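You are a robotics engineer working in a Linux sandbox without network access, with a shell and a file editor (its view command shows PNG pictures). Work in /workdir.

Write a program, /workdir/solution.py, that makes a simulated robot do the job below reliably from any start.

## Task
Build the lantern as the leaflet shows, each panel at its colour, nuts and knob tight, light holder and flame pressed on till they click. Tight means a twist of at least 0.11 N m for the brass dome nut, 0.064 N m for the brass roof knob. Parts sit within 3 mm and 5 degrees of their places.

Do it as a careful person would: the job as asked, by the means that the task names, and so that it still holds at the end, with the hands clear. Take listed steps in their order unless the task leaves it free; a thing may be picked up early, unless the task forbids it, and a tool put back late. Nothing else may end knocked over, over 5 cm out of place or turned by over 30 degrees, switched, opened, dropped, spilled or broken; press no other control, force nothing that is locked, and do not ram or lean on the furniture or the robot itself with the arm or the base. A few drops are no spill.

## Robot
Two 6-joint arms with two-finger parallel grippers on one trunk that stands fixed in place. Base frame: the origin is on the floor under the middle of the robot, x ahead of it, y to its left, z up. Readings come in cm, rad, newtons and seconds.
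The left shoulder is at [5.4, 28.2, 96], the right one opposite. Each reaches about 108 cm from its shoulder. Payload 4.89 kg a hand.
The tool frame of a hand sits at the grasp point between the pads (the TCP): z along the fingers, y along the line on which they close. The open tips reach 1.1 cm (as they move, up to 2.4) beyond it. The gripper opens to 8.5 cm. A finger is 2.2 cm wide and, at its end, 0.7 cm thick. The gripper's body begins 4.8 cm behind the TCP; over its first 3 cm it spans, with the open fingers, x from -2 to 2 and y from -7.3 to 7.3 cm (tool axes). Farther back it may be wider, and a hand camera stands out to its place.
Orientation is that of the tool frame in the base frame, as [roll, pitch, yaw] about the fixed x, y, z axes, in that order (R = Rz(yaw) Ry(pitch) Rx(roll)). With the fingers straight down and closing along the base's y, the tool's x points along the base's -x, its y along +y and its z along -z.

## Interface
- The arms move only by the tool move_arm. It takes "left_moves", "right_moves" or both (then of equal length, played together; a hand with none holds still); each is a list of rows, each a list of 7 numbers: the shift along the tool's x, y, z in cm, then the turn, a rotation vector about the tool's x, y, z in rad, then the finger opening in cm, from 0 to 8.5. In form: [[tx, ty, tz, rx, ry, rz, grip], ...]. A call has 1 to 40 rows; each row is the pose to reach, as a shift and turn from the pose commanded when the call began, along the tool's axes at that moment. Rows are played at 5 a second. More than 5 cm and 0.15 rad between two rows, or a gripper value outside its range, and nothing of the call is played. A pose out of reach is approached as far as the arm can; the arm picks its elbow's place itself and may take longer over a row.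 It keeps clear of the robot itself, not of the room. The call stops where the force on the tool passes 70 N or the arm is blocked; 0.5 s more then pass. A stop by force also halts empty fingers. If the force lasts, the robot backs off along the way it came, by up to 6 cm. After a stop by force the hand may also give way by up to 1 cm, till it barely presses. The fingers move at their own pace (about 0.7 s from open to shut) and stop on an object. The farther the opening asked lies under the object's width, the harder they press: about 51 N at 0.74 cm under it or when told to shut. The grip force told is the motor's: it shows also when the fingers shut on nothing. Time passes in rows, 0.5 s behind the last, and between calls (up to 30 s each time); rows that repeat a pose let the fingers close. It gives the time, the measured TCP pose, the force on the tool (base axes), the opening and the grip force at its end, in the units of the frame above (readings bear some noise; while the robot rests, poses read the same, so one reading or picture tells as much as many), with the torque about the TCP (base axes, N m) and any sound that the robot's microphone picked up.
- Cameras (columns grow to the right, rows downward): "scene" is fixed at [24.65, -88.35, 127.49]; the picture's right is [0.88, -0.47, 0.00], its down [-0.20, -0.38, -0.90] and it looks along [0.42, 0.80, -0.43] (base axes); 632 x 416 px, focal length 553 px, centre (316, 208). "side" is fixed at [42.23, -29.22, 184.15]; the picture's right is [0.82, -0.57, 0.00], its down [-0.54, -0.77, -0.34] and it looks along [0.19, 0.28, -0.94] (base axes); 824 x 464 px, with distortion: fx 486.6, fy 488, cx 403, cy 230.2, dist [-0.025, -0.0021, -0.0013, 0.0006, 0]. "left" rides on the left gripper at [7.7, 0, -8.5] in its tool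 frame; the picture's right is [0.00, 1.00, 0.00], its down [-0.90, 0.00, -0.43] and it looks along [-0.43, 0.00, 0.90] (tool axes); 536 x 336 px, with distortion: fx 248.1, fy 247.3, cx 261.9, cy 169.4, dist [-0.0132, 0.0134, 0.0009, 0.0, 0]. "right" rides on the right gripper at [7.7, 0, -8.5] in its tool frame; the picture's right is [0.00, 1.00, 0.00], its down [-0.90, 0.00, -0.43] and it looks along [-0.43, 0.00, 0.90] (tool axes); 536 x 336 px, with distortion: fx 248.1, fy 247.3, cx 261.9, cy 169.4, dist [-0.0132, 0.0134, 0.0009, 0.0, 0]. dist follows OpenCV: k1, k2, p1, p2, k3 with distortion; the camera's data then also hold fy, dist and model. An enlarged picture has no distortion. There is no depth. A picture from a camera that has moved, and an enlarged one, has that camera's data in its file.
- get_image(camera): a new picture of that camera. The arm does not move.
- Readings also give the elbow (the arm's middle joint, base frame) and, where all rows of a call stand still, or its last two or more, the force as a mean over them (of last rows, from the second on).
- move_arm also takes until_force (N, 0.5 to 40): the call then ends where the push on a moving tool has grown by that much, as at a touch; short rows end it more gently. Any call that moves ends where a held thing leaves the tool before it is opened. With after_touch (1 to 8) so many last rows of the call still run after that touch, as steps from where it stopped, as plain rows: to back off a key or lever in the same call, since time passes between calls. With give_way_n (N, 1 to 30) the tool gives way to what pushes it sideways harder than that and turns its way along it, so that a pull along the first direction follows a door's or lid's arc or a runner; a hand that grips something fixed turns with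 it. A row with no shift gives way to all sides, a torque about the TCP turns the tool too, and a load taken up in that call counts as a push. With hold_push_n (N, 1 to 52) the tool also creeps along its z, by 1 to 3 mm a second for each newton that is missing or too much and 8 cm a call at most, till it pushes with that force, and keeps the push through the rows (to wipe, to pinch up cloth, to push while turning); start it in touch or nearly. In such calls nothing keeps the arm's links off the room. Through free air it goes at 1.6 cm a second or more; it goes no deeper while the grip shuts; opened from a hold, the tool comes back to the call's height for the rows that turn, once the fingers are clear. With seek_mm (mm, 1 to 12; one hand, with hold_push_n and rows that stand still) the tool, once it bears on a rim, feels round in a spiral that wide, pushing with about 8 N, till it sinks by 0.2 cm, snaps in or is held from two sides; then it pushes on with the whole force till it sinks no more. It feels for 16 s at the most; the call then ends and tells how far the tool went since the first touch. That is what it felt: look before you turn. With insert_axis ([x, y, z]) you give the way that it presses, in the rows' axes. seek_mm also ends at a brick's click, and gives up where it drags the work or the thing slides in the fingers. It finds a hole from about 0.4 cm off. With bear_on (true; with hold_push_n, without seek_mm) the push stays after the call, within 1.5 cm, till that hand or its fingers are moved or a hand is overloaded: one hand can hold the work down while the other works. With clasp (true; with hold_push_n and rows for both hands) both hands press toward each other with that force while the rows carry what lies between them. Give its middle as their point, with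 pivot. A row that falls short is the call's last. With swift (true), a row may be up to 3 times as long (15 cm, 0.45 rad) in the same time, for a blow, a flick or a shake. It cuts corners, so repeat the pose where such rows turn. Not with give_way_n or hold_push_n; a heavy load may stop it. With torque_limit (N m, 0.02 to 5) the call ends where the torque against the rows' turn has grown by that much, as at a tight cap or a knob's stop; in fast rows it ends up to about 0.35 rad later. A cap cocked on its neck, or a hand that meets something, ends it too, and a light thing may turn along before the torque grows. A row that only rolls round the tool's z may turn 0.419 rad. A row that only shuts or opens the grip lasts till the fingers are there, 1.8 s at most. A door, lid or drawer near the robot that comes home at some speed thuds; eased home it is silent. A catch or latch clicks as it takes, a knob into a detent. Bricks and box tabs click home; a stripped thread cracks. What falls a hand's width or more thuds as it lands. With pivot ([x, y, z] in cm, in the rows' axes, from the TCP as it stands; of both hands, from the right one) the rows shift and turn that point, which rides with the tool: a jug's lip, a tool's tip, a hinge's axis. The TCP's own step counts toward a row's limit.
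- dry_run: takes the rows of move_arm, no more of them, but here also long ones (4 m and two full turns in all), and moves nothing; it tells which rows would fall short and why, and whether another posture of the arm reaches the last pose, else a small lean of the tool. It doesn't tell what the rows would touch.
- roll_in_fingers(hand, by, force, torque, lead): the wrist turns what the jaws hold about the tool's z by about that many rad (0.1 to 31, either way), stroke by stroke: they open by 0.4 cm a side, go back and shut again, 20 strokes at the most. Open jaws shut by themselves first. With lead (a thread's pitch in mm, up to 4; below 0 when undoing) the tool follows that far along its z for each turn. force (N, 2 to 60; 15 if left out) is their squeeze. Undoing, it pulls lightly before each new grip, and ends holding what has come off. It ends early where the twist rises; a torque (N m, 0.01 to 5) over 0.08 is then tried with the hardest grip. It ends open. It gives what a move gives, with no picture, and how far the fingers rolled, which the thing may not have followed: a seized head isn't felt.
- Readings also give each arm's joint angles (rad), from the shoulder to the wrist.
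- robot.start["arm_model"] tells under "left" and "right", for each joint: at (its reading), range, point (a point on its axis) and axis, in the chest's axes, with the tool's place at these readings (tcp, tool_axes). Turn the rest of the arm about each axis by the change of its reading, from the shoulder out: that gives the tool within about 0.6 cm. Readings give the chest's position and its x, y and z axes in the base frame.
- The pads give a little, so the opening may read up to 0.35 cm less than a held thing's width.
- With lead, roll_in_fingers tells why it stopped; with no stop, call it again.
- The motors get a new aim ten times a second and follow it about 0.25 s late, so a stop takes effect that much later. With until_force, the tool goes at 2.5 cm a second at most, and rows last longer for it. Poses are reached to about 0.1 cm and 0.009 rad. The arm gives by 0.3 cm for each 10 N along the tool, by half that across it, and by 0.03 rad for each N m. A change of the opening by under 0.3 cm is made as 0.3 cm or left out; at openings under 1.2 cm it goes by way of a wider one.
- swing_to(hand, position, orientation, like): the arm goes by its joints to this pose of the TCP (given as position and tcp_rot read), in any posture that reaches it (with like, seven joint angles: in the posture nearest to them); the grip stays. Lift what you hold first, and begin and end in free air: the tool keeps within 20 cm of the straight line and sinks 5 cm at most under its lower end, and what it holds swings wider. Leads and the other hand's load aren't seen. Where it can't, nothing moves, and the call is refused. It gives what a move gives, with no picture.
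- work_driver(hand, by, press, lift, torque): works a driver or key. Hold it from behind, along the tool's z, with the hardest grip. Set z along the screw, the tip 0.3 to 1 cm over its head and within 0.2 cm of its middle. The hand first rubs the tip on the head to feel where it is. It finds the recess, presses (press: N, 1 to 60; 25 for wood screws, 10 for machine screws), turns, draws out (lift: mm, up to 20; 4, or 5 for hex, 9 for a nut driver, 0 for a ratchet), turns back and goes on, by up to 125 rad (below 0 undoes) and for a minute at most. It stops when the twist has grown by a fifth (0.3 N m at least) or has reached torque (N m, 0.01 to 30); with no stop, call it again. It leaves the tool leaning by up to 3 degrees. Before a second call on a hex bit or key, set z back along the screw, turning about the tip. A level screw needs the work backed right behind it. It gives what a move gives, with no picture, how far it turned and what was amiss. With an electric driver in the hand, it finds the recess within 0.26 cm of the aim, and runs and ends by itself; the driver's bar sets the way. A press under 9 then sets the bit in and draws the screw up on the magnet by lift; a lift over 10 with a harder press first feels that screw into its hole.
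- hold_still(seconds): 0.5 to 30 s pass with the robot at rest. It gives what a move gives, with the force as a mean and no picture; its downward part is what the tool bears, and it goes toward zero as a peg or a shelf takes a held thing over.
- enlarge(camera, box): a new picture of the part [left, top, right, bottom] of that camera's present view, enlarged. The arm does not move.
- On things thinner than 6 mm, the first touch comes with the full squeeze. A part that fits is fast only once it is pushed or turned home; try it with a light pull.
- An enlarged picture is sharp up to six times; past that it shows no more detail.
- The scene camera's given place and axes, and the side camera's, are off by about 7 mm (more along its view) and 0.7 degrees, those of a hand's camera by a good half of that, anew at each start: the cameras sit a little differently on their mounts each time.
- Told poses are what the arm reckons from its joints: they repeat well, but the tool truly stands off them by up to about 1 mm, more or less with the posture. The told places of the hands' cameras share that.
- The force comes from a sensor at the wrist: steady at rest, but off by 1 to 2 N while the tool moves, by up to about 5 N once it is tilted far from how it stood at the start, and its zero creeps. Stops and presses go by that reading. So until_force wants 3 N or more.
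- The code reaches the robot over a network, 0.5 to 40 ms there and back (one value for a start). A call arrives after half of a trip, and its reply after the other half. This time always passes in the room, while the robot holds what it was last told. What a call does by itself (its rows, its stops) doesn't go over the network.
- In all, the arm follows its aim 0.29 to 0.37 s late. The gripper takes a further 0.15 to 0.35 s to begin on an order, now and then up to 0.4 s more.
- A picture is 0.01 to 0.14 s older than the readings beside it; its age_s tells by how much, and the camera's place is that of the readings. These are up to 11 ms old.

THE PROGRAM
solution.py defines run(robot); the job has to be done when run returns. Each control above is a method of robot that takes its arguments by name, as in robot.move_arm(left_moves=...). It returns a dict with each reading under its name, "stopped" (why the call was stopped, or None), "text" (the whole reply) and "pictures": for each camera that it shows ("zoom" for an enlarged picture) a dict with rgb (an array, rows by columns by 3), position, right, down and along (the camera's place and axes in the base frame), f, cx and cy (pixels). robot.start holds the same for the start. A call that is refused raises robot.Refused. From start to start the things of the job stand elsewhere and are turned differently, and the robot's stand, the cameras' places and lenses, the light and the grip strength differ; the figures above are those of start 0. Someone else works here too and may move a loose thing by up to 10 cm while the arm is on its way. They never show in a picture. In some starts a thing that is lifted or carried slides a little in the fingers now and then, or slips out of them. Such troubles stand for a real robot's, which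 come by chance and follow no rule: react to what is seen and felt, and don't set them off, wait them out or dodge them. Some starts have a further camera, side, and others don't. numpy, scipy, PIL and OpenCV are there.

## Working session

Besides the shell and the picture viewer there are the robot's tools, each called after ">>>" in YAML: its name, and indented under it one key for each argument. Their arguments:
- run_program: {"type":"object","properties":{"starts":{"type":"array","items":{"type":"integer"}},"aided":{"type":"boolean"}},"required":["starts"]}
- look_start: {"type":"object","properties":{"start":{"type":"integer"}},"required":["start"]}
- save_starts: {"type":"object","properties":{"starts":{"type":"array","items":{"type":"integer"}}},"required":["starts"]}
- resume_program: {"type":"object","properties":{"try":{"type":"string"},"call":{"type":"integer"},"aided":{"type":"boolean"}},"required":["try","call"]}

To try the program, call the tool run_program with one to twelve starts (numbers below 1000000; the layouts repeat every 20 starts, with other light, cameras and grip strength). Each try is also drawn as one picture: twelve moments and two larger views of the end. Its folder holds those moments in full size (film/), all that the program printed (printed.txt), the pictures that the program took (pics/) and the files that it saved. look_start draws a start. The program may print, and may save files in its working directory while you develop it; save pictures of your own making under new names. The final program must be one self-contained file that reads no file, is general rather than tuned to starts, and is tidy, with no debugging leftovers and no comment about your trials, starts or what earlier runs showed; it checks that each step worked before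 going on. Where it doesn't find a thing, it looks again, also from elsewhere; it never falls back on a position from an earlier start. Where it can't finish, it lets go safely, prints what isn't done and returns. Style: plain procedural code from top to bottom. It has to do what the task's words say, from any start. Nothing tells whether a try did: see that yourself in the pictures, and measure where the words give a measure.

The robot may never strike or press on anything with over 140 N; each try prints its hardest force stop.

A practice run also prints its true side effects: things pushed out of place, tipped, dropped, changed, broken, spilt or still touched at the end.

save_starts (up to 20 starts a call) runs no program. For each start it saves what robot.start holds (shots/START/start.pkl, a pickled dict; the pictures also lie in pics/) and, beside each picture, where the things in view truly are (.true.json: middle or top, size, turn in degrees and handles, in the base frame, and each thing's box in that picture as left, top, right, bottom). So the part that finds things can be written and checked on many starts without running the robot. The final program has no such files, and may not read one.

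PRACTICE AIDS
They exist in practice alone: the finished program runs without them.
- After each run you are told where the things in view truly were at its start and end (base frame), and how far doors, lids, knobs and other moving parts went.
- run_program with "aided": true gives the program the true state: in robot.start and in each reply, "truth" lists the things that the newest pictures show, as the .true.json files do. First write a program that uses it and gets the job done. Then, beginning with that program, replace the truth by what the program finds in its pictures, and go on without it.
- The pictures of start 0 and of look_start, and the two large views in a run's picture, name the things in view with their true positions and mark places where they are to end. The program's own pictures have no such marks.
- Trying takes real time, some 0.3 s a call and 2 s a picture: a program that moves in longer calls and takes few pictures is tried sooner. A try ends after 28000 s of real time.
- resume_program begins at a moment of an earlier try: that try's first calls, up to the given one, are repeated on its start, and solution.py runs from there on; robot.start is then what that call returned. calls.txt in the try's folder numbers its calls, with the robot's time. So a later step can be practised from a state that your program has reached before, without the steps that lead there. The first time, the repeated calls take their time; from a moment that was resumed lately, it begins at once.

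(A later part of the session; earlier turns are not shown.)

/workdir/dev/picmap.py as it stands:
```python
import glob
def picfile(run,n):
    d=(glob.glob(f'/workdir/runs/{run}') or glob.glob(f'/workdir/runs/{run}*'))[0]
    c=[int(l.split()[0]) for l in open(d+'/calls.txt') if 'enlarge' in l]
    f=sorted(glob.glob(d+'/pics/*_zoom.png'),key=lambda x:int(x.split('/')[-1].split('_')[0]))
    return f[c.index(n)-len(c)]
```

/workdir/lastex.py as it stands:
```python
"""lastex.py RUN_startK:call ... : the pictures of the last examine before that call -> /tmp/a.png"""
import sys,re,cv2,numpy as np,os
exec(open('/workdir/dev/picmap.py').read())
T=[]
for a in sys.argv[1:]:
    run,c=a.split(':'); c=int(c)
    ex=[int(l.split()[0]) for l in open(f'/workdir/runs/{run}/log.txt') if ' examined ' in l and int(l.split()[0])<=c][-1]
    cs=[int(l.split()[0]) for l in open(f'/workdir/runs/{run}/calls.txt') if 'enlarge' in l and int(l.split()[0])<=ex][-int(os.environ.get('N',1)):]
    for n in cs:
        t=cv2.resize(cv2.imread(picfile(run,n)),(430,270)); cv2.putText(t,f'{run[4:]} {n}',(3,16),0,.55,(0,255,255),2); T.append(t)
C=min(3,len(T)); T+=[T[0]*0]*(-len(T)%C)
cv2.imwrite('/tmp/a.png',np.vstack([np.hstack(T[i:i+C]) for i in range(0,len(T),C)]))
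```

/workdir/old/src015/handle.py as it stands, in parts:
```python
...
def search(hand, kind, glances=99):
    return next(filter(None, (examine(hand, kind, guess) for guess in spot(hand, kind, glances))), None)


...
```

```bash
cd /workdir && cat > /tmp/t9.py <<'EOF'
import re,glob,collections
C=collections.Counter()
for f in sorted(glob.glob('/workdir/runs/027_start*/log.txt')):
    L=open(f).read().split('\n')
    for i,l in enumerate(L):
        if 'TRIAL' in l and '=> OK' in l:
            nxt=[x for x in L[i+1:i+200] if re.search(r'!!|ROCKED|RECOVERED|TRIAL',x)][:2]
            m=re.search(r'push (\d+) lean (\S+) extra (\S+) along (\S+) near (\S+) far (\S+)',l)
            print(f[-10:-8],l.split()[0],*m.groups(),l.split('=> OK')[1],'|',' | '.join(re.sub(r'\s+',' ',x[12:])[:60] for x in nxt[:1]),'+%d'%(int(nxt[0].split()[0])-int(l.split()[0])) if nxt else '')
EOF
python3 /tmp/t9.py
```

```text
72 677 28 0.00 0.2 3 1.1 -0.1  w 7.68 | !! check_hold the yellow slipped out of the fingers +0
73 402 18 0.00 0.2 0 -0.0 -0.1  w 8.64 | ROCKED w 8.53 [-0.3 0.1 -0.6] [ 1.4 -1.7 0.1] taker w 0.27 +15
73 709 28 0.00 0.9 -3 0.4 0.4  w 8.67 | ROCKED w 8.53 [ 0.5 1.2 -0.2] [ 0.5 -1.9 0.3] taker w 0.31 +16
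73 901 28 0.25 0.9 -1 -0.2 0.0  w 7.65 | !! check_hold the yellow slipped out of the fingers +0
74 356 38 0.25 0.9 0 0.9 -0.2  w 7.63 | !! check_hold the blue slipped out of the fingers +0
74 678 28 0.25 0.9 -3 0.2 2.2  w 7.63 | !! check_hold the yellow slipped out of the fingers +0
74 710 18 0.25 0.9 -3 0.4 2.3  w 7.69 | !! check_hold the yellow slipped out of the fingers +0
74 745 38 0.25 0.9 3 0.2 2.2  w 7.63 | !! check_hold the yellow slipped out of the fingers +0
74 1116 18 0.00 0.9 0 1.7 1.9  w 7.63 | !! check_hold the green slipped out of the fingers +0
75 712 28 0.25 0.9 -4 1.0 0.5  w 8.68 | ROCKED w 8.52 [ 2. -1.7 -1.1] [ 1.5 -0.7 -2.3] taker w 0.28 +15
75 836 18 0.25 0.2 -3 0.6 0.6  w 8.64 | ROCKED w 8.52 [ 1.5 -1.9 -0.4] [ 0.6 -1.1 -2. ] taker w 0.28 +15
75 935 28 0.25 0.2 -0 0.6 0.6  w 8.64 | ROCKED w 8.52 [ 2.8 -2.1 -1.1] [ 0.5 -1.2 -2.4] taker w 0.28 +15
76 432 38 0.00 0.9 0 0.0 0.4  w 7.63 | !! check_hold the blue slipped out of the fingers +0
76 524 38 0.00 0.2 0 0.1 0.4  w 7.63 | !! check_hold the blue slipped out of the fingers +0
76 712 18 0.00 0.2 0 0.3 0.4  w 8.64 | ROCKED w 8.51 [ 0.1 -1. 1.1] [ 1. 0.9 -0.5] taker w 0.29 +15
76 817 18 0.00 0.2 0 0.2 0.4  w 8.64 | !! hand_over the yellow slipped out of the fingers +1
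76 852 18 0.00 0.9 -0 0.4 0.3  w 8.64 | ROCKED w 8.51 [ 0.7 -1. -1.6] [ 1.1 0.5 -0.5] taker w 0.29 +18
76 945 28 0.25 0.9 -1 0.4 0.5  w 8.64 | ROCKED w 8.51 [ 0.7 -1.3 0.1] [ 0.6 0.7 -0.4] taker w 0.29 +16
76 1076 38 0.00 0.9 -0 0.2 0.2  w 8.64 | ROCKED w 8.51 [ 0.1 -1.9 0.7] [ 0.3 1. -1.1] taker w 0.29 +15
77 491 28 0.25 0.9 1 0.2 0.2  w 7.64 | !! check_hold the blue slipped out of the fingers +0
77 662 38 0.25 0.9 -0 0.6 0.3  w 8.53 | !! check_hold the yellow slipped out of the fingers +0
77 733 38 0.00 0.9 0 0.4 0.2  w 7.60 | !! check_hold the yellow slipped out of the fingers +0
77 1061 18 0.00 0.9 3 0.6 1.0  w 7.69 | !! check_hold the green slipped out of the fingers +0
77 1094 18 0.00 0.2 3 0.7 1.2  w 8.64 | !! TIME UP +57
78 331 38 0.25 0.9 0 0.5 0.7  w 7.63 | !! check_hold the blue slipped out of the fingers +0
78 366 18 0.00 0.9 -0 0.3 0.8  w 7.63 | !! check_hold the blue slipped out of the fingers +0
78 402 18 0.00 0.2 -0 0.9 0.6  w 7.60 | !! check_hold the blue slipped out of the fingers +0
78 438 28 0.25 0.2 -0 1.2 0.6  w 7.63 | !! check_hold the blue slipped out of the fingers +0
78 550 18 0.25 0.2 -1 0.5 0.5  w 8.64 | ROCKED w 8.53 [2.1 3.5 1.6] [-0.8 0.1 -1.1] taker w 0.29 +15
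78 729 18 0.00 0.9 0 0.4 0.5  w 8.64 | ROCKED w 8.53 [2.3 3.4 1.3] [-2.2 -0.4 -1.5] taker w 0.29 +29
78 848 18 0.25 0.9 1 1.5 1.1  w 8.61 | ROCKED w 8.53 [1.5 2.9 1.4] [-3.6 -1.7 -2.8] taker w 0.29 +15
78 976 28 0.00 0.9 -0 0.7 2.0  w 7.63 | !! check_hold the yellow slipped out of the fingers +0
78 1014 38 0.00 0.2 -0 0.7 2.0  w 7.68 | !! check_hold the yellow slipped out of the fingers +0
79 460 18 0.00 0.9 -3 0.4 1.5  w 8.61 | ROCKED w 8.53 [ 1.6 2.2 -1.3] [ 0.1 0.7 -0.5] taker w 0.29 +15
79 695 18 0.25 0.9 1 0.0 0.1  w 7.63 | !! check_hold the blue slipped out of the fingers +0
79 733 28 0.25 0.2 -1 0.0 0.1  w 7.68 | !! check_hold the blue slipped out of the fingers +0
79 903 28 0.00 0.9 -0 0.3 0.5  w 7.63 | !! check_hold the yellow slipped out of the fingers +0
79 939 28 0.00 0.9 -0 0.1 0.7  w 7.63 | !! check_hold the yellow slipped out of the fingers +0
79 974 18 0.00 0.9 -0 0.1 0.7  w 7.63 | !! check_hold the yellow slipped out of the fingers +0
80 555 28 0.25 0.2 -3 -0.3 -0.4  w 8.64 | ROCKED w 8.53 [-1.9 1.4 -0.4] [-0.3 0.2 -0.6] taker w 0.27 +14
80 667 18 0.25 0.9 1 0.3 1.6  w 7.68 | !! check_hold the blue slipped out of the fingers +0
80 701 18 0.00 0.2 3 0.6 0.4  w 7.65 | !! check_hold the blue slipped out of the fingers +0
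80 738 18 0.00 0.9 3 0.6 0.4  w 7.68 | !! check_hold the blue slipped out of the fingers +0
80 882 18 0.00 0.2 -3 1.2 2.2  w 7.65 | !! check_hold the yellow slipped out of the fingers +0
80 989 28 0.00 0.2 -3 0.6 0.3  w 7.65 | !! check_hold the yellow slipped out of the fingers +0
81 681 38 0.00 0.2 3 0.2 2.5  w 7.63 | !! check_hold the yellow slipped out of the fingers +0
81 775 38 0.00 0.2 -3 1.0 0.8  w 7.63 | !! check_hold the yellow slipped out of the fingers +0
81 992 38 0.00 0.9 -3 1.8 1.8  w 7.61 | !! check_hold the pink slipped out of the fingers +0
82 367 18 0.00 0.2 -0 1.1 1.5  w 7.68 | !! check_hold the blue slipped out of the fingers +0
82 474 18 0.00 0.9 -0 0.9 0.6  w 8.64 | ROCKED w 8.52 [-0.7 -0.3 -1.9] [ 0. -0.3 -0.8] taker w 0.27 +16
82 598 28 0.00 0.9 -3 0.0 0.1  w 8.64 | ROCKED w 8.52 [-0.8 0. -2.5] [ 0.8 -0.4 -0.2] taker w 0.27 +16
82 1009 38 0.00 0.9 3 1.0 0.6  w 7.63 | !! check_hold the yellow slipped out of the fingers +0
83 318 38 0.00 0.9 0 0.0 2.2  w 7.60 | !! check_hold the blue slipped out of the fingers +0
83 568 28 0.00 0.2 -0 0.3 0.2  w 8.63 | !! hand_over the yellow slipped out of the fingers +1
83 622 38 0.25 0.9 0 -0.4 -0.2  w 7.60 | !! check_hold the yellow slipped out of the fingers +0
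83 658 18 0.00 0.2 -3 0.7 0.3  w 7.60 | !! check_hold the yellow slipped out of the fingers +0
83 820 18 0.25 0.9 0 2.4 0.7  w 7.60 | !! check_hold the pink slipped out of the fingers +0
```

```bash
cd /workdir && cat > /tmp/t9.py <<'EOF'
import re,glob,collections,numpy as np
rows=[]
for f in sorted(glob.glob('/workdir/runs/027_start*/log.txt')):
    L=open(f).read().split('\n'); first=False; seq=''
    for i,l in enumerate(L):
        if 'DROPPED' in l: first=True
        if 'TRIAL' in l:
            m=re.search(r'push (\d+) lean (\S+) extra (\S+) along (\S+) near (\S+) far (\S+) (\w) at \[(.*?)\] z0 (\S+)',l)
            me=[x for x in L[max(0,i-40):i] if ' meas ' in x][-1]; t=float(re.search(r'tilt (\S+)',me)[1]); 
            push,lean,extra,along,near,far=map(float,m.groups()[:6]); z0=float(m[9])
            ok=bool(re.search(r'OK w 8\.6',l))
            cls='prop' if abs(near-far)>.45 or abs(t-90)>2.5 else ('table' if z0<74.5 and near<.65 else 'tray' if near<.7 else 'high')
            rows.append((cls,ok,push,lean,extra,abs(along)>1.5,first,f[-10:-8],int(l.split()[0]),near,far,t)); first=False
for c in('table','tray','high','prop'):
    R=[r for r in rows if r[0]==c]; print(c,sum(r[1] for r in R),'/',len(R),'first rests',sum(r[6] for r in R))
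    for k,n in((2,'push'),(3,'lean'),(4,'extra'),(5,'off')):
        print('    ',n,{v:'%d/%d'%(sum(r[1] for r in R if r[k]==v),sum(r[k]==v for r in R)) for v in sorted({r[k] for r in R})})
    print('     fails',' '.join('%s:%d'%(r[7],r[8]) for r in R if not r[1])[:400])
EOF
python3 /tmp/t9.py; grep -h -E "^ *[0-9]+ +[0-9.]+ (drag|nudge) |grip none|SHIFT" runs/027_start*/log.txt | awk '{print $3,$4}' | sort | uniq -c; grep -h SHIFT runs/027_start*/log.txt; grep -h "!! take" runs/027_start*/log.txt | sed -E 's/.*!! take //; s/(blue|pink|yellow|green)/P/' | sort | uniq -c | sort -rn | head
```

```text
table 12 / 22 first rests 13
     push {18.0: '7/9', 28.0: '4/11', 38.0: '1/2'}
     lean {0.0: '8/11', 0.25: '4/11'}
     extra {0.2: '7/8', 0.9: '5/14'}
     off {False: '10/17', True: '2/5'}
     fails 73:802 73:901 77:456 77:491 77:523 78:656 79:660 79:695 79:733 80:462
tray 1 / 18 first rests 5
     push {18.0: '0/4', 28.0: '1/6', 38.0: '0/8'}
     lean {0.0: '0/10', 0.25: '1/8'}
     extra {0.2: '1/4', 0.9: '0/14'}
     off {False: '0/13', True: '1/5'}
     fails 73:1096 73:1131 74:949 76:397 76:432 76:465 76:524 76:561 77:662 77:733 78:331 79:903 80:701 80:738 80:989 83:622 83:1123
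high 0 / 6 first rests 3
     push {18.0: '0/4', 38.0: '0/2'}
     lean {0.0: '0/4', 0.25: '0/2'}
     extra {0.2: '0/2', 0.9: '0/4'}
     off {False: '0/4', True: '0/2'}
     fails 74:1116 75:663 78:402 79:872 81:992 83:658
prop 6 / 88 first rests 27
     push {18.0: '4/35', 28.0: '2/25', 38.0: '0/28'}
     lean {0.0: '4/52', 0.25: '2/36'}
     extra {0.2: '1/33', 0.9: '5/55'}
     off {False: '2/52', True: '4/36'}
     fails 72:360 72:398 72:450 72:485 72:587 72:627 72:677 72:707 72:742 72:851 72:910 72:946 72:1006 72:1097 73:490 73:573 73:609 73:935 74:356 74:389 74:425 74:487 74:522 74:645 74:678 74:710 74:745 74:838 74:904 75:395 75:428 75:482 75:516 75:628 75:1042 75:1123 76:637 77:699 77:881 77:916 77:968 77:1061 78:366 78:438 78:472 78:941 78:976 78:1014 78:1053 79:570 79:605 79:939 79:974 80:667 80:774 80:882 8
     10 SHIFT foot
     21 drag blue
     11 drag green
     22 drag pink
     30 drag yellow
     42 grip none
      1 nudge pink
 743 1445.2 SHIFT foot [ 0.07 -0.11  0.31] rot [0.   0.01 0.  ]
 867 1725.3 SHIFT foot [0.1  0.09 0.29] rot [-0. -0.  0.]
 966 1954.4 SHIFT foot [-0.09 -0.09 -0.31] rot [0.   0.01 0.  ]
 743 1438.7 SHIFT foot [-0.01 -0.02  0.11] rot [0.01 0.   0.  ]
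 977 1992.5 SHIFT foot [ 0.08 -0.03  0.2 ] rot [0.01 0.01 0.  ]
 581 1165.3 SHIFT foot [-0.2   0.2   0.14] rot [-0. -0.  0.]
 774 1574.6 SHIFT foot [ -0.09   0.14 -13.36] rot [-0.    3.14 -0.  ]
 491  890.5 SHIFT foot [-0.02  0.18  0.04] rot [-0.  0.  0.]
 507  964.8 SHIFT foot [-0.02 -0.02  0.16] rot [0.   0.01 0.  ]
 631 1229.8 SHIFT foot [0.02 0.03 0.2 ] rot [0.   0.01 0.01]
     84 the P lies where no hand can take it
     71 the fingers did not close on the P
     17 something is in the way of the fingers at the P
      6 the P slipped out of the fingers
      4 the P is no longer where it was seen
      2 the holder is no longer where it was seen
      1 the left hand was stopped on its way: stopped in row 5 (left hand): the force on the tool passed its limit at 75 N (the readings are from after the stop); the commanded pose is now the measured one
      1 the left hand did not get where it was sent
```

```bash
cd /workdir && N=1 python3 lastex.py 027_start72:587 027_start72:851 027_start73:490 027_start74:356 027_start74:678 027_start75:395 027_start76:432 027_start77:881 027_start78:976 027_start79:939 027_start80:701 027_start82:1009; python3 - <<'EOF'
import cv2
i=cv2.imread('/tmp/a.png'); print(i.shape)
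EOF
```

```text
(1080, 1290, 3)
```

View /tmp/a.png

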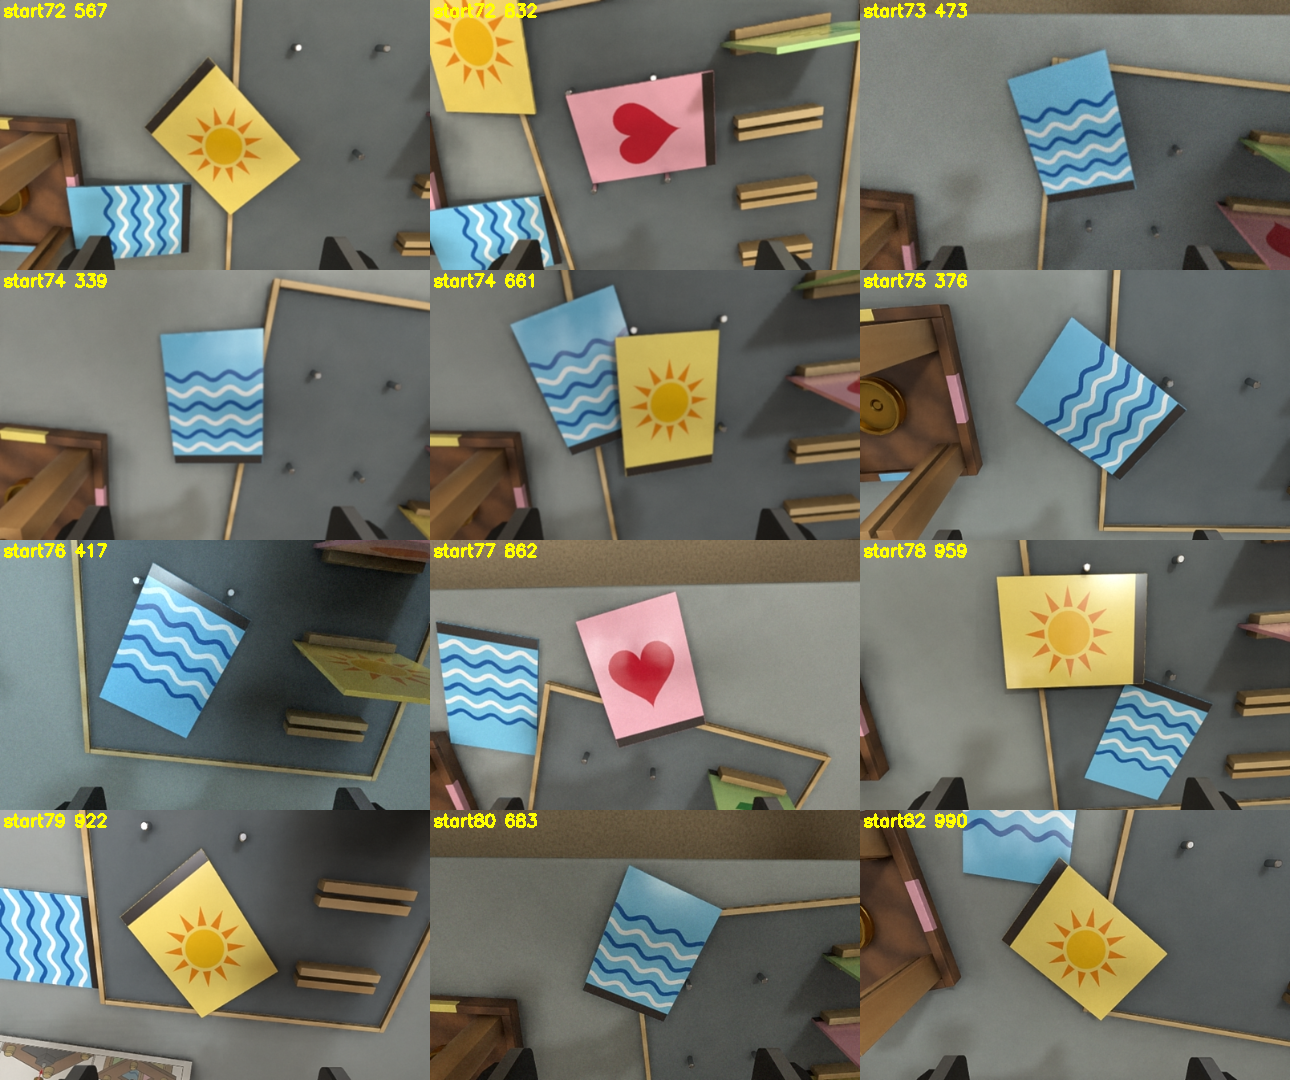

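```bash
cd /workdir && cat > /tmp/t10.py <<'EOF'
import re,glob,collections,numpy as np
np.set_printoptions(precision=1,suppress=True)
n=0
for f in sorted(glob.glob('/workdir/runs/027_start*/log.txt'))[:7]:
    L=open(f).read().split('\n'); R={int(l.split()[0]):l for l in open(f.replace('log','res')) if l.strip()}
    for i,l in enumerate(L):
        if re.search(r'\d drag \w+$',l):
            def ex(x):
                m=re.search(r'q (\S+) \[(.*)\] yaw (\S+) tilt (\S+)',x); return np.array(m[2].split(),float),float(m[3]),float(m[4])
            b=ex([x for x in L[:i] if ' examined ' in x][-1]); a=[x for x in L[i:] if ' examined ' in x][:1]
            hp=[x for x in L[i:i+8] if 'hold_push' in x]
            if not a: continue
            a=ex(a[0])
            if hp:
                c=int(hp[0].split()[0]); mv=re.search(r'move \[(.*?)\]',R[c])[1]; F=re.search(r'F \[(.*?)\]',R[c])[1]
                print(f[-10:-8],c,'want',np.array(mv.split(),float)[:2],'got',(a[0]-b[0])[:2] if abs(a[1]-b[1])<60 else '?','F',np.array(F.split(),float),'z %.1f t%.0f -> %.1f t%.0f'%(b[0][2],b[2],a[0][2],a[2]))
            else: print(f[-10:-8],l.split()[0],'no move')
EOF
python3 /tmp/t10.py
```

```text
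72 420 want [1.1 3.3] got [ 0.4 -0. ] F [-0.5 -1.3  4.2] z 74.2 t78 -> 74.3 t78
72 507 want [0.4 7. ] got [0.2 3.7] F [ 0.2 -1.7  5.5] z 74.2 t78 -> 73.4 t78
72 646 want [-5.2 -4.6] got [-5.2 -4.1] F [0.8 0.  1.5] z 74.9 t86 -> 74.7 t88
72 772 want [-6.6  2.4] got ? F [ 0.6 -1.3  4.7] z 74.9 t91 -> 74.6 t0
72 817 want [3.4 0.6] got [3.5 0.7] F [-3.7  0.8  5.3] z 75.8 t90 -> 75.6 t90
72 875 want [ 7.  -0.6] got [ 4.6 -0.1] F [-0.7 -0.1  2.5] z 75.6 t90 -> 75.7 t90
72 969 want [-1.2 -3.3] got [-0.1  0.5] F [0.  0.9 2.3] z 75.7 t90 -> 75.7 t90
72 1063 want [-3.3  1.2] got ? F [ 0.8 -0.8  4.6] z 77.1 t99 -> 74.8 t73
72 1122 want [ 2.9 -2. ] got ? F [-0.1 -0.3  1. ] z 75.0 t74 -> 77.0 t99
73 540 want [ 0.9 -6.9] got [ 1.2 -7.2] F [ 0.  -0.1  5. ] z 76.9 t96 -> 75.3 t93
73 631 want [ 0.5 -3.5] got [ 0.6 -3.4] F [-0.7  0.6  6.1] z 75.3 t92 -> 75.0 t91
73 824 want [-6.5  2.6] got [-6.4  2.6] F [ 2.1 -2.9  4.6] z 74.4 t91 -> 74.3 t90
73 843 want [-3.2  1.3] got [-3.2  1.3] F [ 2.5 -1.7  3.9] z 74.3 t90 -> 74.4 t91
73 957 want [2.1 2.8] got ? F [-0.7 -3.   3.3] z 74.8 t90 -> 74.6 t0
73 1013 want [5.5 4.3] got ? F [0.  0.2 3. ] z 75.8 t86 -> 74.7 t90
73 1061 want [2.1 2.8] got ? F [-0.2 -0.5  7. ] z 74.7 t90 -> 74.8 t90
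74 454 want [0.1 7. ] got [0.3 3.5] F [-0.7  0.3  0.5] z 75.0 t90 -> 75.4 t91
74 570 want [-3.4  0.9] got [-1.4 -0. ] F [1.3 0.7 3.4] z 77.3 t100 -> 77.1 t100
74 591 want [-3.4  0.9] got [-1.3  0.7] F [ 2.8 -0.8  4.9] z 77.1 t100 -> 77.1 t99
74 611 want [-3.5  0. ] got [-2.5 -0.7] F [3.  0.9 5.9] z 77.1 t99 -> 76.9 t99
74 806 want [ 2.6 -6.5] got ? F [-2.   1.2  4.4] z 76.8 t90 -> 75.5 t83
74 871 want [ 2.6 -2.3] got [ 2.3 -1.4] F [-2.4  1.9  4.8] z 75.4 t84 -> 75.7 t87
74 980 want [-2.9  2. ] got ? F [ 0.1 -1.   4.9] z 75.2 t88 -> 74.8 t0
74 1041 want [2.  2.9] got ? F [-3.5 -1.   3.6] z 77.8 t101 -> 76.7 t90
74 1064 want [-2.  -2.9] got [-1.8 -2.1] F [-0.9  2.3  5.1] z 76.7 t90 -> 76.7 t90
74 1085 want [-2.  -2.9] got [-2.5  0.9] F [-1.6  1.   0.7] z 76.7 t90 -> 76.7 t90
75 449 want [-4.6 -5.3] got [-4.6 -4.6] F [1.7 0.7 2.6] z 76.1 t96 -> 75.3 t93
75 546 want [-7.   0.8] got [-6.9  0.9] F [ 2.8 -1.2  3.3] z 74.3 t89 -> 74.2 t89
75 683 want [ 2.8 -6.4] got ? F [-0.9  1.5  2.7] z 75.7 t92 -> 74.7 t86
75 805 want [6.4 2.8] got [6.4 2.6] F [-0.6 -1.2  3.3] z 74.6 t89 -> 74.6 t89
75 1066 want [ 2.2 -2.7] got [ 0.4 -0.4] F [-0.9  3.3  2.1] z 76.0 t91 -> 75.9 t89
75 1093 want [ 1.4 -3.2] got ? F [0.5 0.3 2.2] z 75.9 t89 -> 74.9 t79
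76 490 want [-0.1 -3.5] got [ 0.3 -1.5] F [1.1 2.9 5.5] z 75.0 t90 -> 75.1 t90
76 660 want [-2.1 -6.7] got ? F [1.1 2.  3.1] z 74.5 t85 -> 74.6 t92
76 681 want [-3.4 -0.8] got [-3.4 -1.4] F [2.5 0.8 3.5] z 74.6 t92 -> 74.4 t91
76 1044 want [-2.1 -6.7] got ? F [0.5 2.2 4.6] z 74.2 t89 -> 74.3 t89
77 387 want [-7.   0.2] got [-6.9  0.3] F [1.6 0.5 6.5] z 74.4 t91 -> 74.4 t91
77 406 want [-7.   0.2] got ? F [1.3 0.2 6.3] z 74.4 t91 -> 74.4 t91
77 426 want [-3.5  0.1] got [-3.3  0.2] F [ 1.  -0.2  5. ] z 74.4 t91 -> 74.4 t91
77 625 want [ 1.7 -3.1] got [ 1.2 -1.2] F [0.1 0.8 4. ] z 74.9 t79 -> 74.9 t90
77 805 want [3.3 1.2] got ? F [-2.4  0.6  5.8] z 75.7 t96 -> 75.3 t90
77 826 want [-1.2  3.3] got ? F [-0.8 -0.1  5.2] z 75.3 t90 -> 75.7 t96
77 846 want [-0.3  3.5] got [-0.2  3.4] F [-1.8 -0.9  6.3] z 75.7 t96 -> 75.5 t95
77 937 want [ 1.2 -3.3] got [ 1.3 -3.3] F [-2.2  4.   7.1] z 75.5 t94 -> 75.8 t95
78 678 want [-6.1  3.4] got ? F [ 1.9 -0.5  3.5] z 74.3 t90 -> 74.3 t89
78 698 want [-3.4 -1. ] got [-3.2 -1. ] F [1.9 1.1 4.8] z 74.3 t89 -> 74.3 t89
78 1073 want [-4.9 -5. ] got ? F [2.3 1.5 4.3] z 75.6 t86 -> 76.2 t98
```

View /workdir/start0/pics/000_side.png

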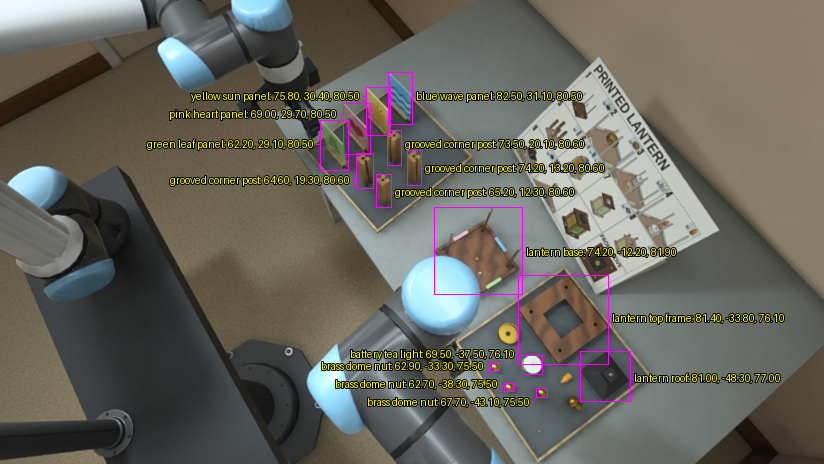

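```bash
cd /workdir && ls src dev && wc -l src/* && cat build.sh && cat dev/x6.py
```

```text
dev:
clear.py
d1.py
ed.py
g1.py
g2.py
g3.py
idtest.py
kin.py
lib.py
m1.py
m2.py
m3.py
m4.py
picmap.py
pset.py
t1.py
t2.py
t_arm.py
t_cal.py
t_inbase.py
t_lean.py
t_n.py
t_nut.py
t_nut2.py
t_nut3.py
t_reach.py
t_reach2.py
wrap.py
x1.py
x2.py
x3.py
x4.py
x5.py
x6.py

src:
core.py
detect.py
handle.py
motion.py
parts.py
steps.py
vision.py
   98 src/core.py
  174 src/detect.py
  831 src/handle.py
  136 src/motion.py
  103 src/parts.py
  408 src/steps.py
  195 src/vision.py
 1945 total
#!/bin/bash
# build.sh [dev main file]
cd /workdir; SRC="src/core.py src/motion.py src/vision.py src/parts.py src/detect.py src/handle.py src/steps.py"
if [ -n "$1" ]; then cat $SRC dev/wrap.py $1 > solution.py; else cat $SRC > solution.py; fi
python3 -m py_compile solution.py && (python3 -m pyflakes solution.py 2>/dev/null | head; wc -l solution.py)

NAMES='prep holder near light flame post0 post1 post2 post3 blue yellow pink green square frame nut0 nut1 nut2 nut3 roof knob'.split()
def job(first,last='knob',skip=(),most=900):
    for name,(_,step,*a) in list(zip(NAMES,JOB))[NAMES.index(first):NAMES.index(last)+1]:
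        if name in skip: continue
        CAP[1]=S['now']['time']+most
        try: persist(globals()[step.__name__],*a)
        except (Trouble,StepUp) as e:
            print('GAVE UP',name,e); L('GAVE UP',name,e); CAP[1]=S['now']['time']+300
            if name in('prep','post0','post1','post2','post3','frame'): break
            if name=='holder': skip=(*skip,'near','light','flame')
            if name=='light': skip=(*skip,'flame')
            if name=='roof': skip=(*skip,'knob')
            try: persist(stand_clear)
            except (Trouble,StepUp): break
        checkpoint(name)
    CAP[1]=1e9
    persist(stand_clear)
PAR={'push':28,'lean':0.0,'extra':0.2}; RND=random.Random(0)
def edge_grips(kind, T):
    floor, grips = TABLE if lowest(kind, T) < TABLE + 3 else lowest(kind, T), []
    for side, along in ((side, along) for side in (1, -1) for along in (0, -3, 3)):
        near, far = (apply(T, (0, side * y, PANEL_HEIGHT / 2 + along)) for y in (PANEL_WIDTH / 2, -PANEL_WIDTH / 2))
        across, tilt = level(bearing(far - near)), np.arcsin(np.clip((far[2] + 0.65 - floor) / 8.5, 0.08, 0.6))
        R = rot(tilt * np.cross(across, UP))
        centre = vec(*near[:2], floor) - 0.5 * across + R @ (4.25 * across)
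        for lean in {PAR['lean'],-PAR['lean']}:
            grips += [(2 * tilt + 0.3 * abs(near[2] - floor) + 0.25 * abs(along), frame(centre, R) @ tips_at(1.1*abs(np.sin(lean))*UP+0.55*np.sign(lean)*level(bearing(across)+a), bearing(across) + a, lean, 8.5))
                  for a in (QUARTER, -QUARTER)]
    return grips
def rubbing(T, G):
    side = np.sign(G[2, 1]); push=PAR['push']
    across, tilt = level(bearing(side * G[:3, 1])), np.arcsin(abs(G[2, 1]))
    tip = frame(apply(G, (0, -4.25 * side, tip_reach(8.5))))
    along = apply(inv(T), tip[:3, 3])[2]
    near, far = sorted((apply(T, (0, y, along)) - tip[:3, 3] for y in (PANEL_WIDTH / 2, -PANEL_WIDTH / 2)), key=across.dot)
    corner=1.1*abs(G[2,0])
    way, turn = 0.62 + max(0.0, near[2]+corner) * np.tan(tilt), 0.02 + tilt - np.arcsin(np.clip(far[2]+corner - 0.3, 0, 5) / 8.5)
    run=0.013*push+(PAR['extra'] if abs(along-PANEL_HEIGHT/2)<1.5 else 0.1); PAR['along']=along-PANEL_HEIGHT/2; PAR['near']=near[2]+corner; PAR['far']=far[2]+corner
    k=np.arange(40)
    return [shifted(tip, np.r_[(way + d) * across, a * np.cross(UP, across)]) @ inv(tip) @ G
            for d,a in zip(np.interp(k,(7,17,39),(0,run,run+0.25)),np.interp(k,(0,5,18,39),(0,-0.0014*push,-0.0014*push,turn)))]
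def straddle(hand, kind, T):
    G0=S['aim',hand]; poses = rubbing(T, G0); sd=np.sign(G0[2,1])
    def tips(): G=tcp(hand); return ' '.join('%.2f'%(apply(G,(0,s*4.3,tip_reach(8.5)))[2]-1.1*abs(G[2,0])) for s in (-sd,sd))
    txt='TRIAL push %d lean %.2f extra %.1f along %.0f near %.1f far %.1f %s at %s z0 %s'%(PAR['push'],PAR['lean'],PAR['extra'],PAR['along'],PAR['near'],PAR['far'],hand[0],middle(kind,T).round(0),tips())
    go(hand, poses[0], step=0.2); f0=force(hand)[2]
    r=play(hand, poses[:20], hold_push_n=PAR['push'] + f0); txt+=' | w %.2f %s F%s'%(opening(hand),tips(),force(hand).round(0))+(' STOP' if r['stopped'] else '')
    if not r['stopped']:
        S['aim',hand]=poses[19]
        r=play(hand, poses[20:], hold_push_n=PAR['push'] + f0); txt+=' | w %.2f %s F%s'%(opening(hand),tips(),force(hand).round(0))+(' STOP' if r['stopped'] else '')
    play(hand,[S['aim',hand]]*6,hold_push_n=max(1,6+f0)); txt+=' | w %.2f %s F%s'%(opening(hand),tips(),force(hand).round(0))
    S['aim',hand]=tcp(hand)
    look(hand,apply(tcp(hand),(0,0,1)),6); PAR['txt']=txt
    G = tcp(hand)
    across = level(bearing(G[:3, 1]))
    return frame(((apply(G, tip_reach(8.5) * UP) - middle(kind, T)) @ across) * across) @ T, G
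_take=take
def take(kind,*a):
    PAR.update(push=RND.choice((18,28,38)),lean=RND.choice((0.0,0.25)),extra=RND.choice((0.2,0.9)),txt=None)
    try: _take(kind,*a)
    except Trouble as e:
        if PAR['txt']: L(PAR['txt'],'=> FAIL',e)
        raise
    if PAR['txt']: L(PAR['txt'],'=> OK w %.2f'%opening(carrier())); PAR['edge']=True
_rock=rock_off
def rock_off(hand):
    L('rock_off w %.2f'%opening(hand),force(hand))
    try: _rock(hand)
    finally: L('ROCKED w %.2f'%opening(hand),force(hand),force(OTHER[hand]),'taker w %.2f'%opening(OTHER[hand]))
def drop(colour):
    hand=carrier(); H=S['held',hand][1]; tall=obstacles()
    for _ in range(300):
        p=S['leaflet']+(RND.uniform(-24,-7),RND.uniform(11,36),0); p[2]=TRAY+5.3
        P=frame(p,(S['aim',hand]@H)[:3,:3]); P=frame(p,rz(RND.uniform(-1.2,1.2))@flatten(P)[:3,:3]@rot([0,RND.choice((-.12,.12)),0]))
        G=P@inv(H)
        if reachable(hand,G,raised(G,8),spare=1.) and clearance(hand,G,3,tall)>2 and box_gap(corners_of(colour)[None],apply(inv(P),tall))>2: break
    else: raise Trouble('no drop place')
    travel(hand,G); part_with(hand); set_fingers(hand,2.0); L('DROPPED',colour,p)
def trial(colour,goals,D):
    if not D:
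        fetch(colour,goals); drop(colour); D.append(1); PAR['edge']=False; raise Trouble('dropped')
    fetch(colour,goals)
    if PAR['edge'] and RND.random()<.6:
        PAR['edge']=False; h=carrier(); H=S['held',h][1]; hand_over(h,goals,False)
        if carrier()==h: N=S['held',h][1]; L('SHIFT foot',N[:3,3]-H[:3,3],'rot',rotvec((N@inv(H))[:3,:3]))
    L('RECOVERED',colour,'attempt',S['attempt'])
def main(robot):
    begin(robot); RND.seed(int(np.asarray(robot.start['pictures']['scene']['rgb'],float).sum()))
    CAP[0]=2300
    job('prep','post3',skip=('light','flame'),most=350)
    for colour in ('blue','yellow','pink','green'):
        a=SIDES[colour]; goals=all_round(on_base(POST_TOP+.4,5*level(a),a),2)
        for n in range(6):
            CAP[1]=S['now']['time']+480
            try: persist(trial,colour,goals,[])
            except (Trouble,StepUp) as e:
                L('GAVE UP',colour,e); CAP[1]=S['now']['time']+200
                try: persist(stand_clear)
                except (Trouble,StepUp): return
                break
        else:
            CAP[1]=S['now']['time']+300
            try: persist(put_panel,colour)
            except (Trouble,StepUp): pass
```

>>> save_starts:
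  starts: [0]

```text
shots/0: start.pkl, pics/000_scene.true.json, pics/000_right.true.json, pics/000_left.true.json, pics/000_side.true.json
```

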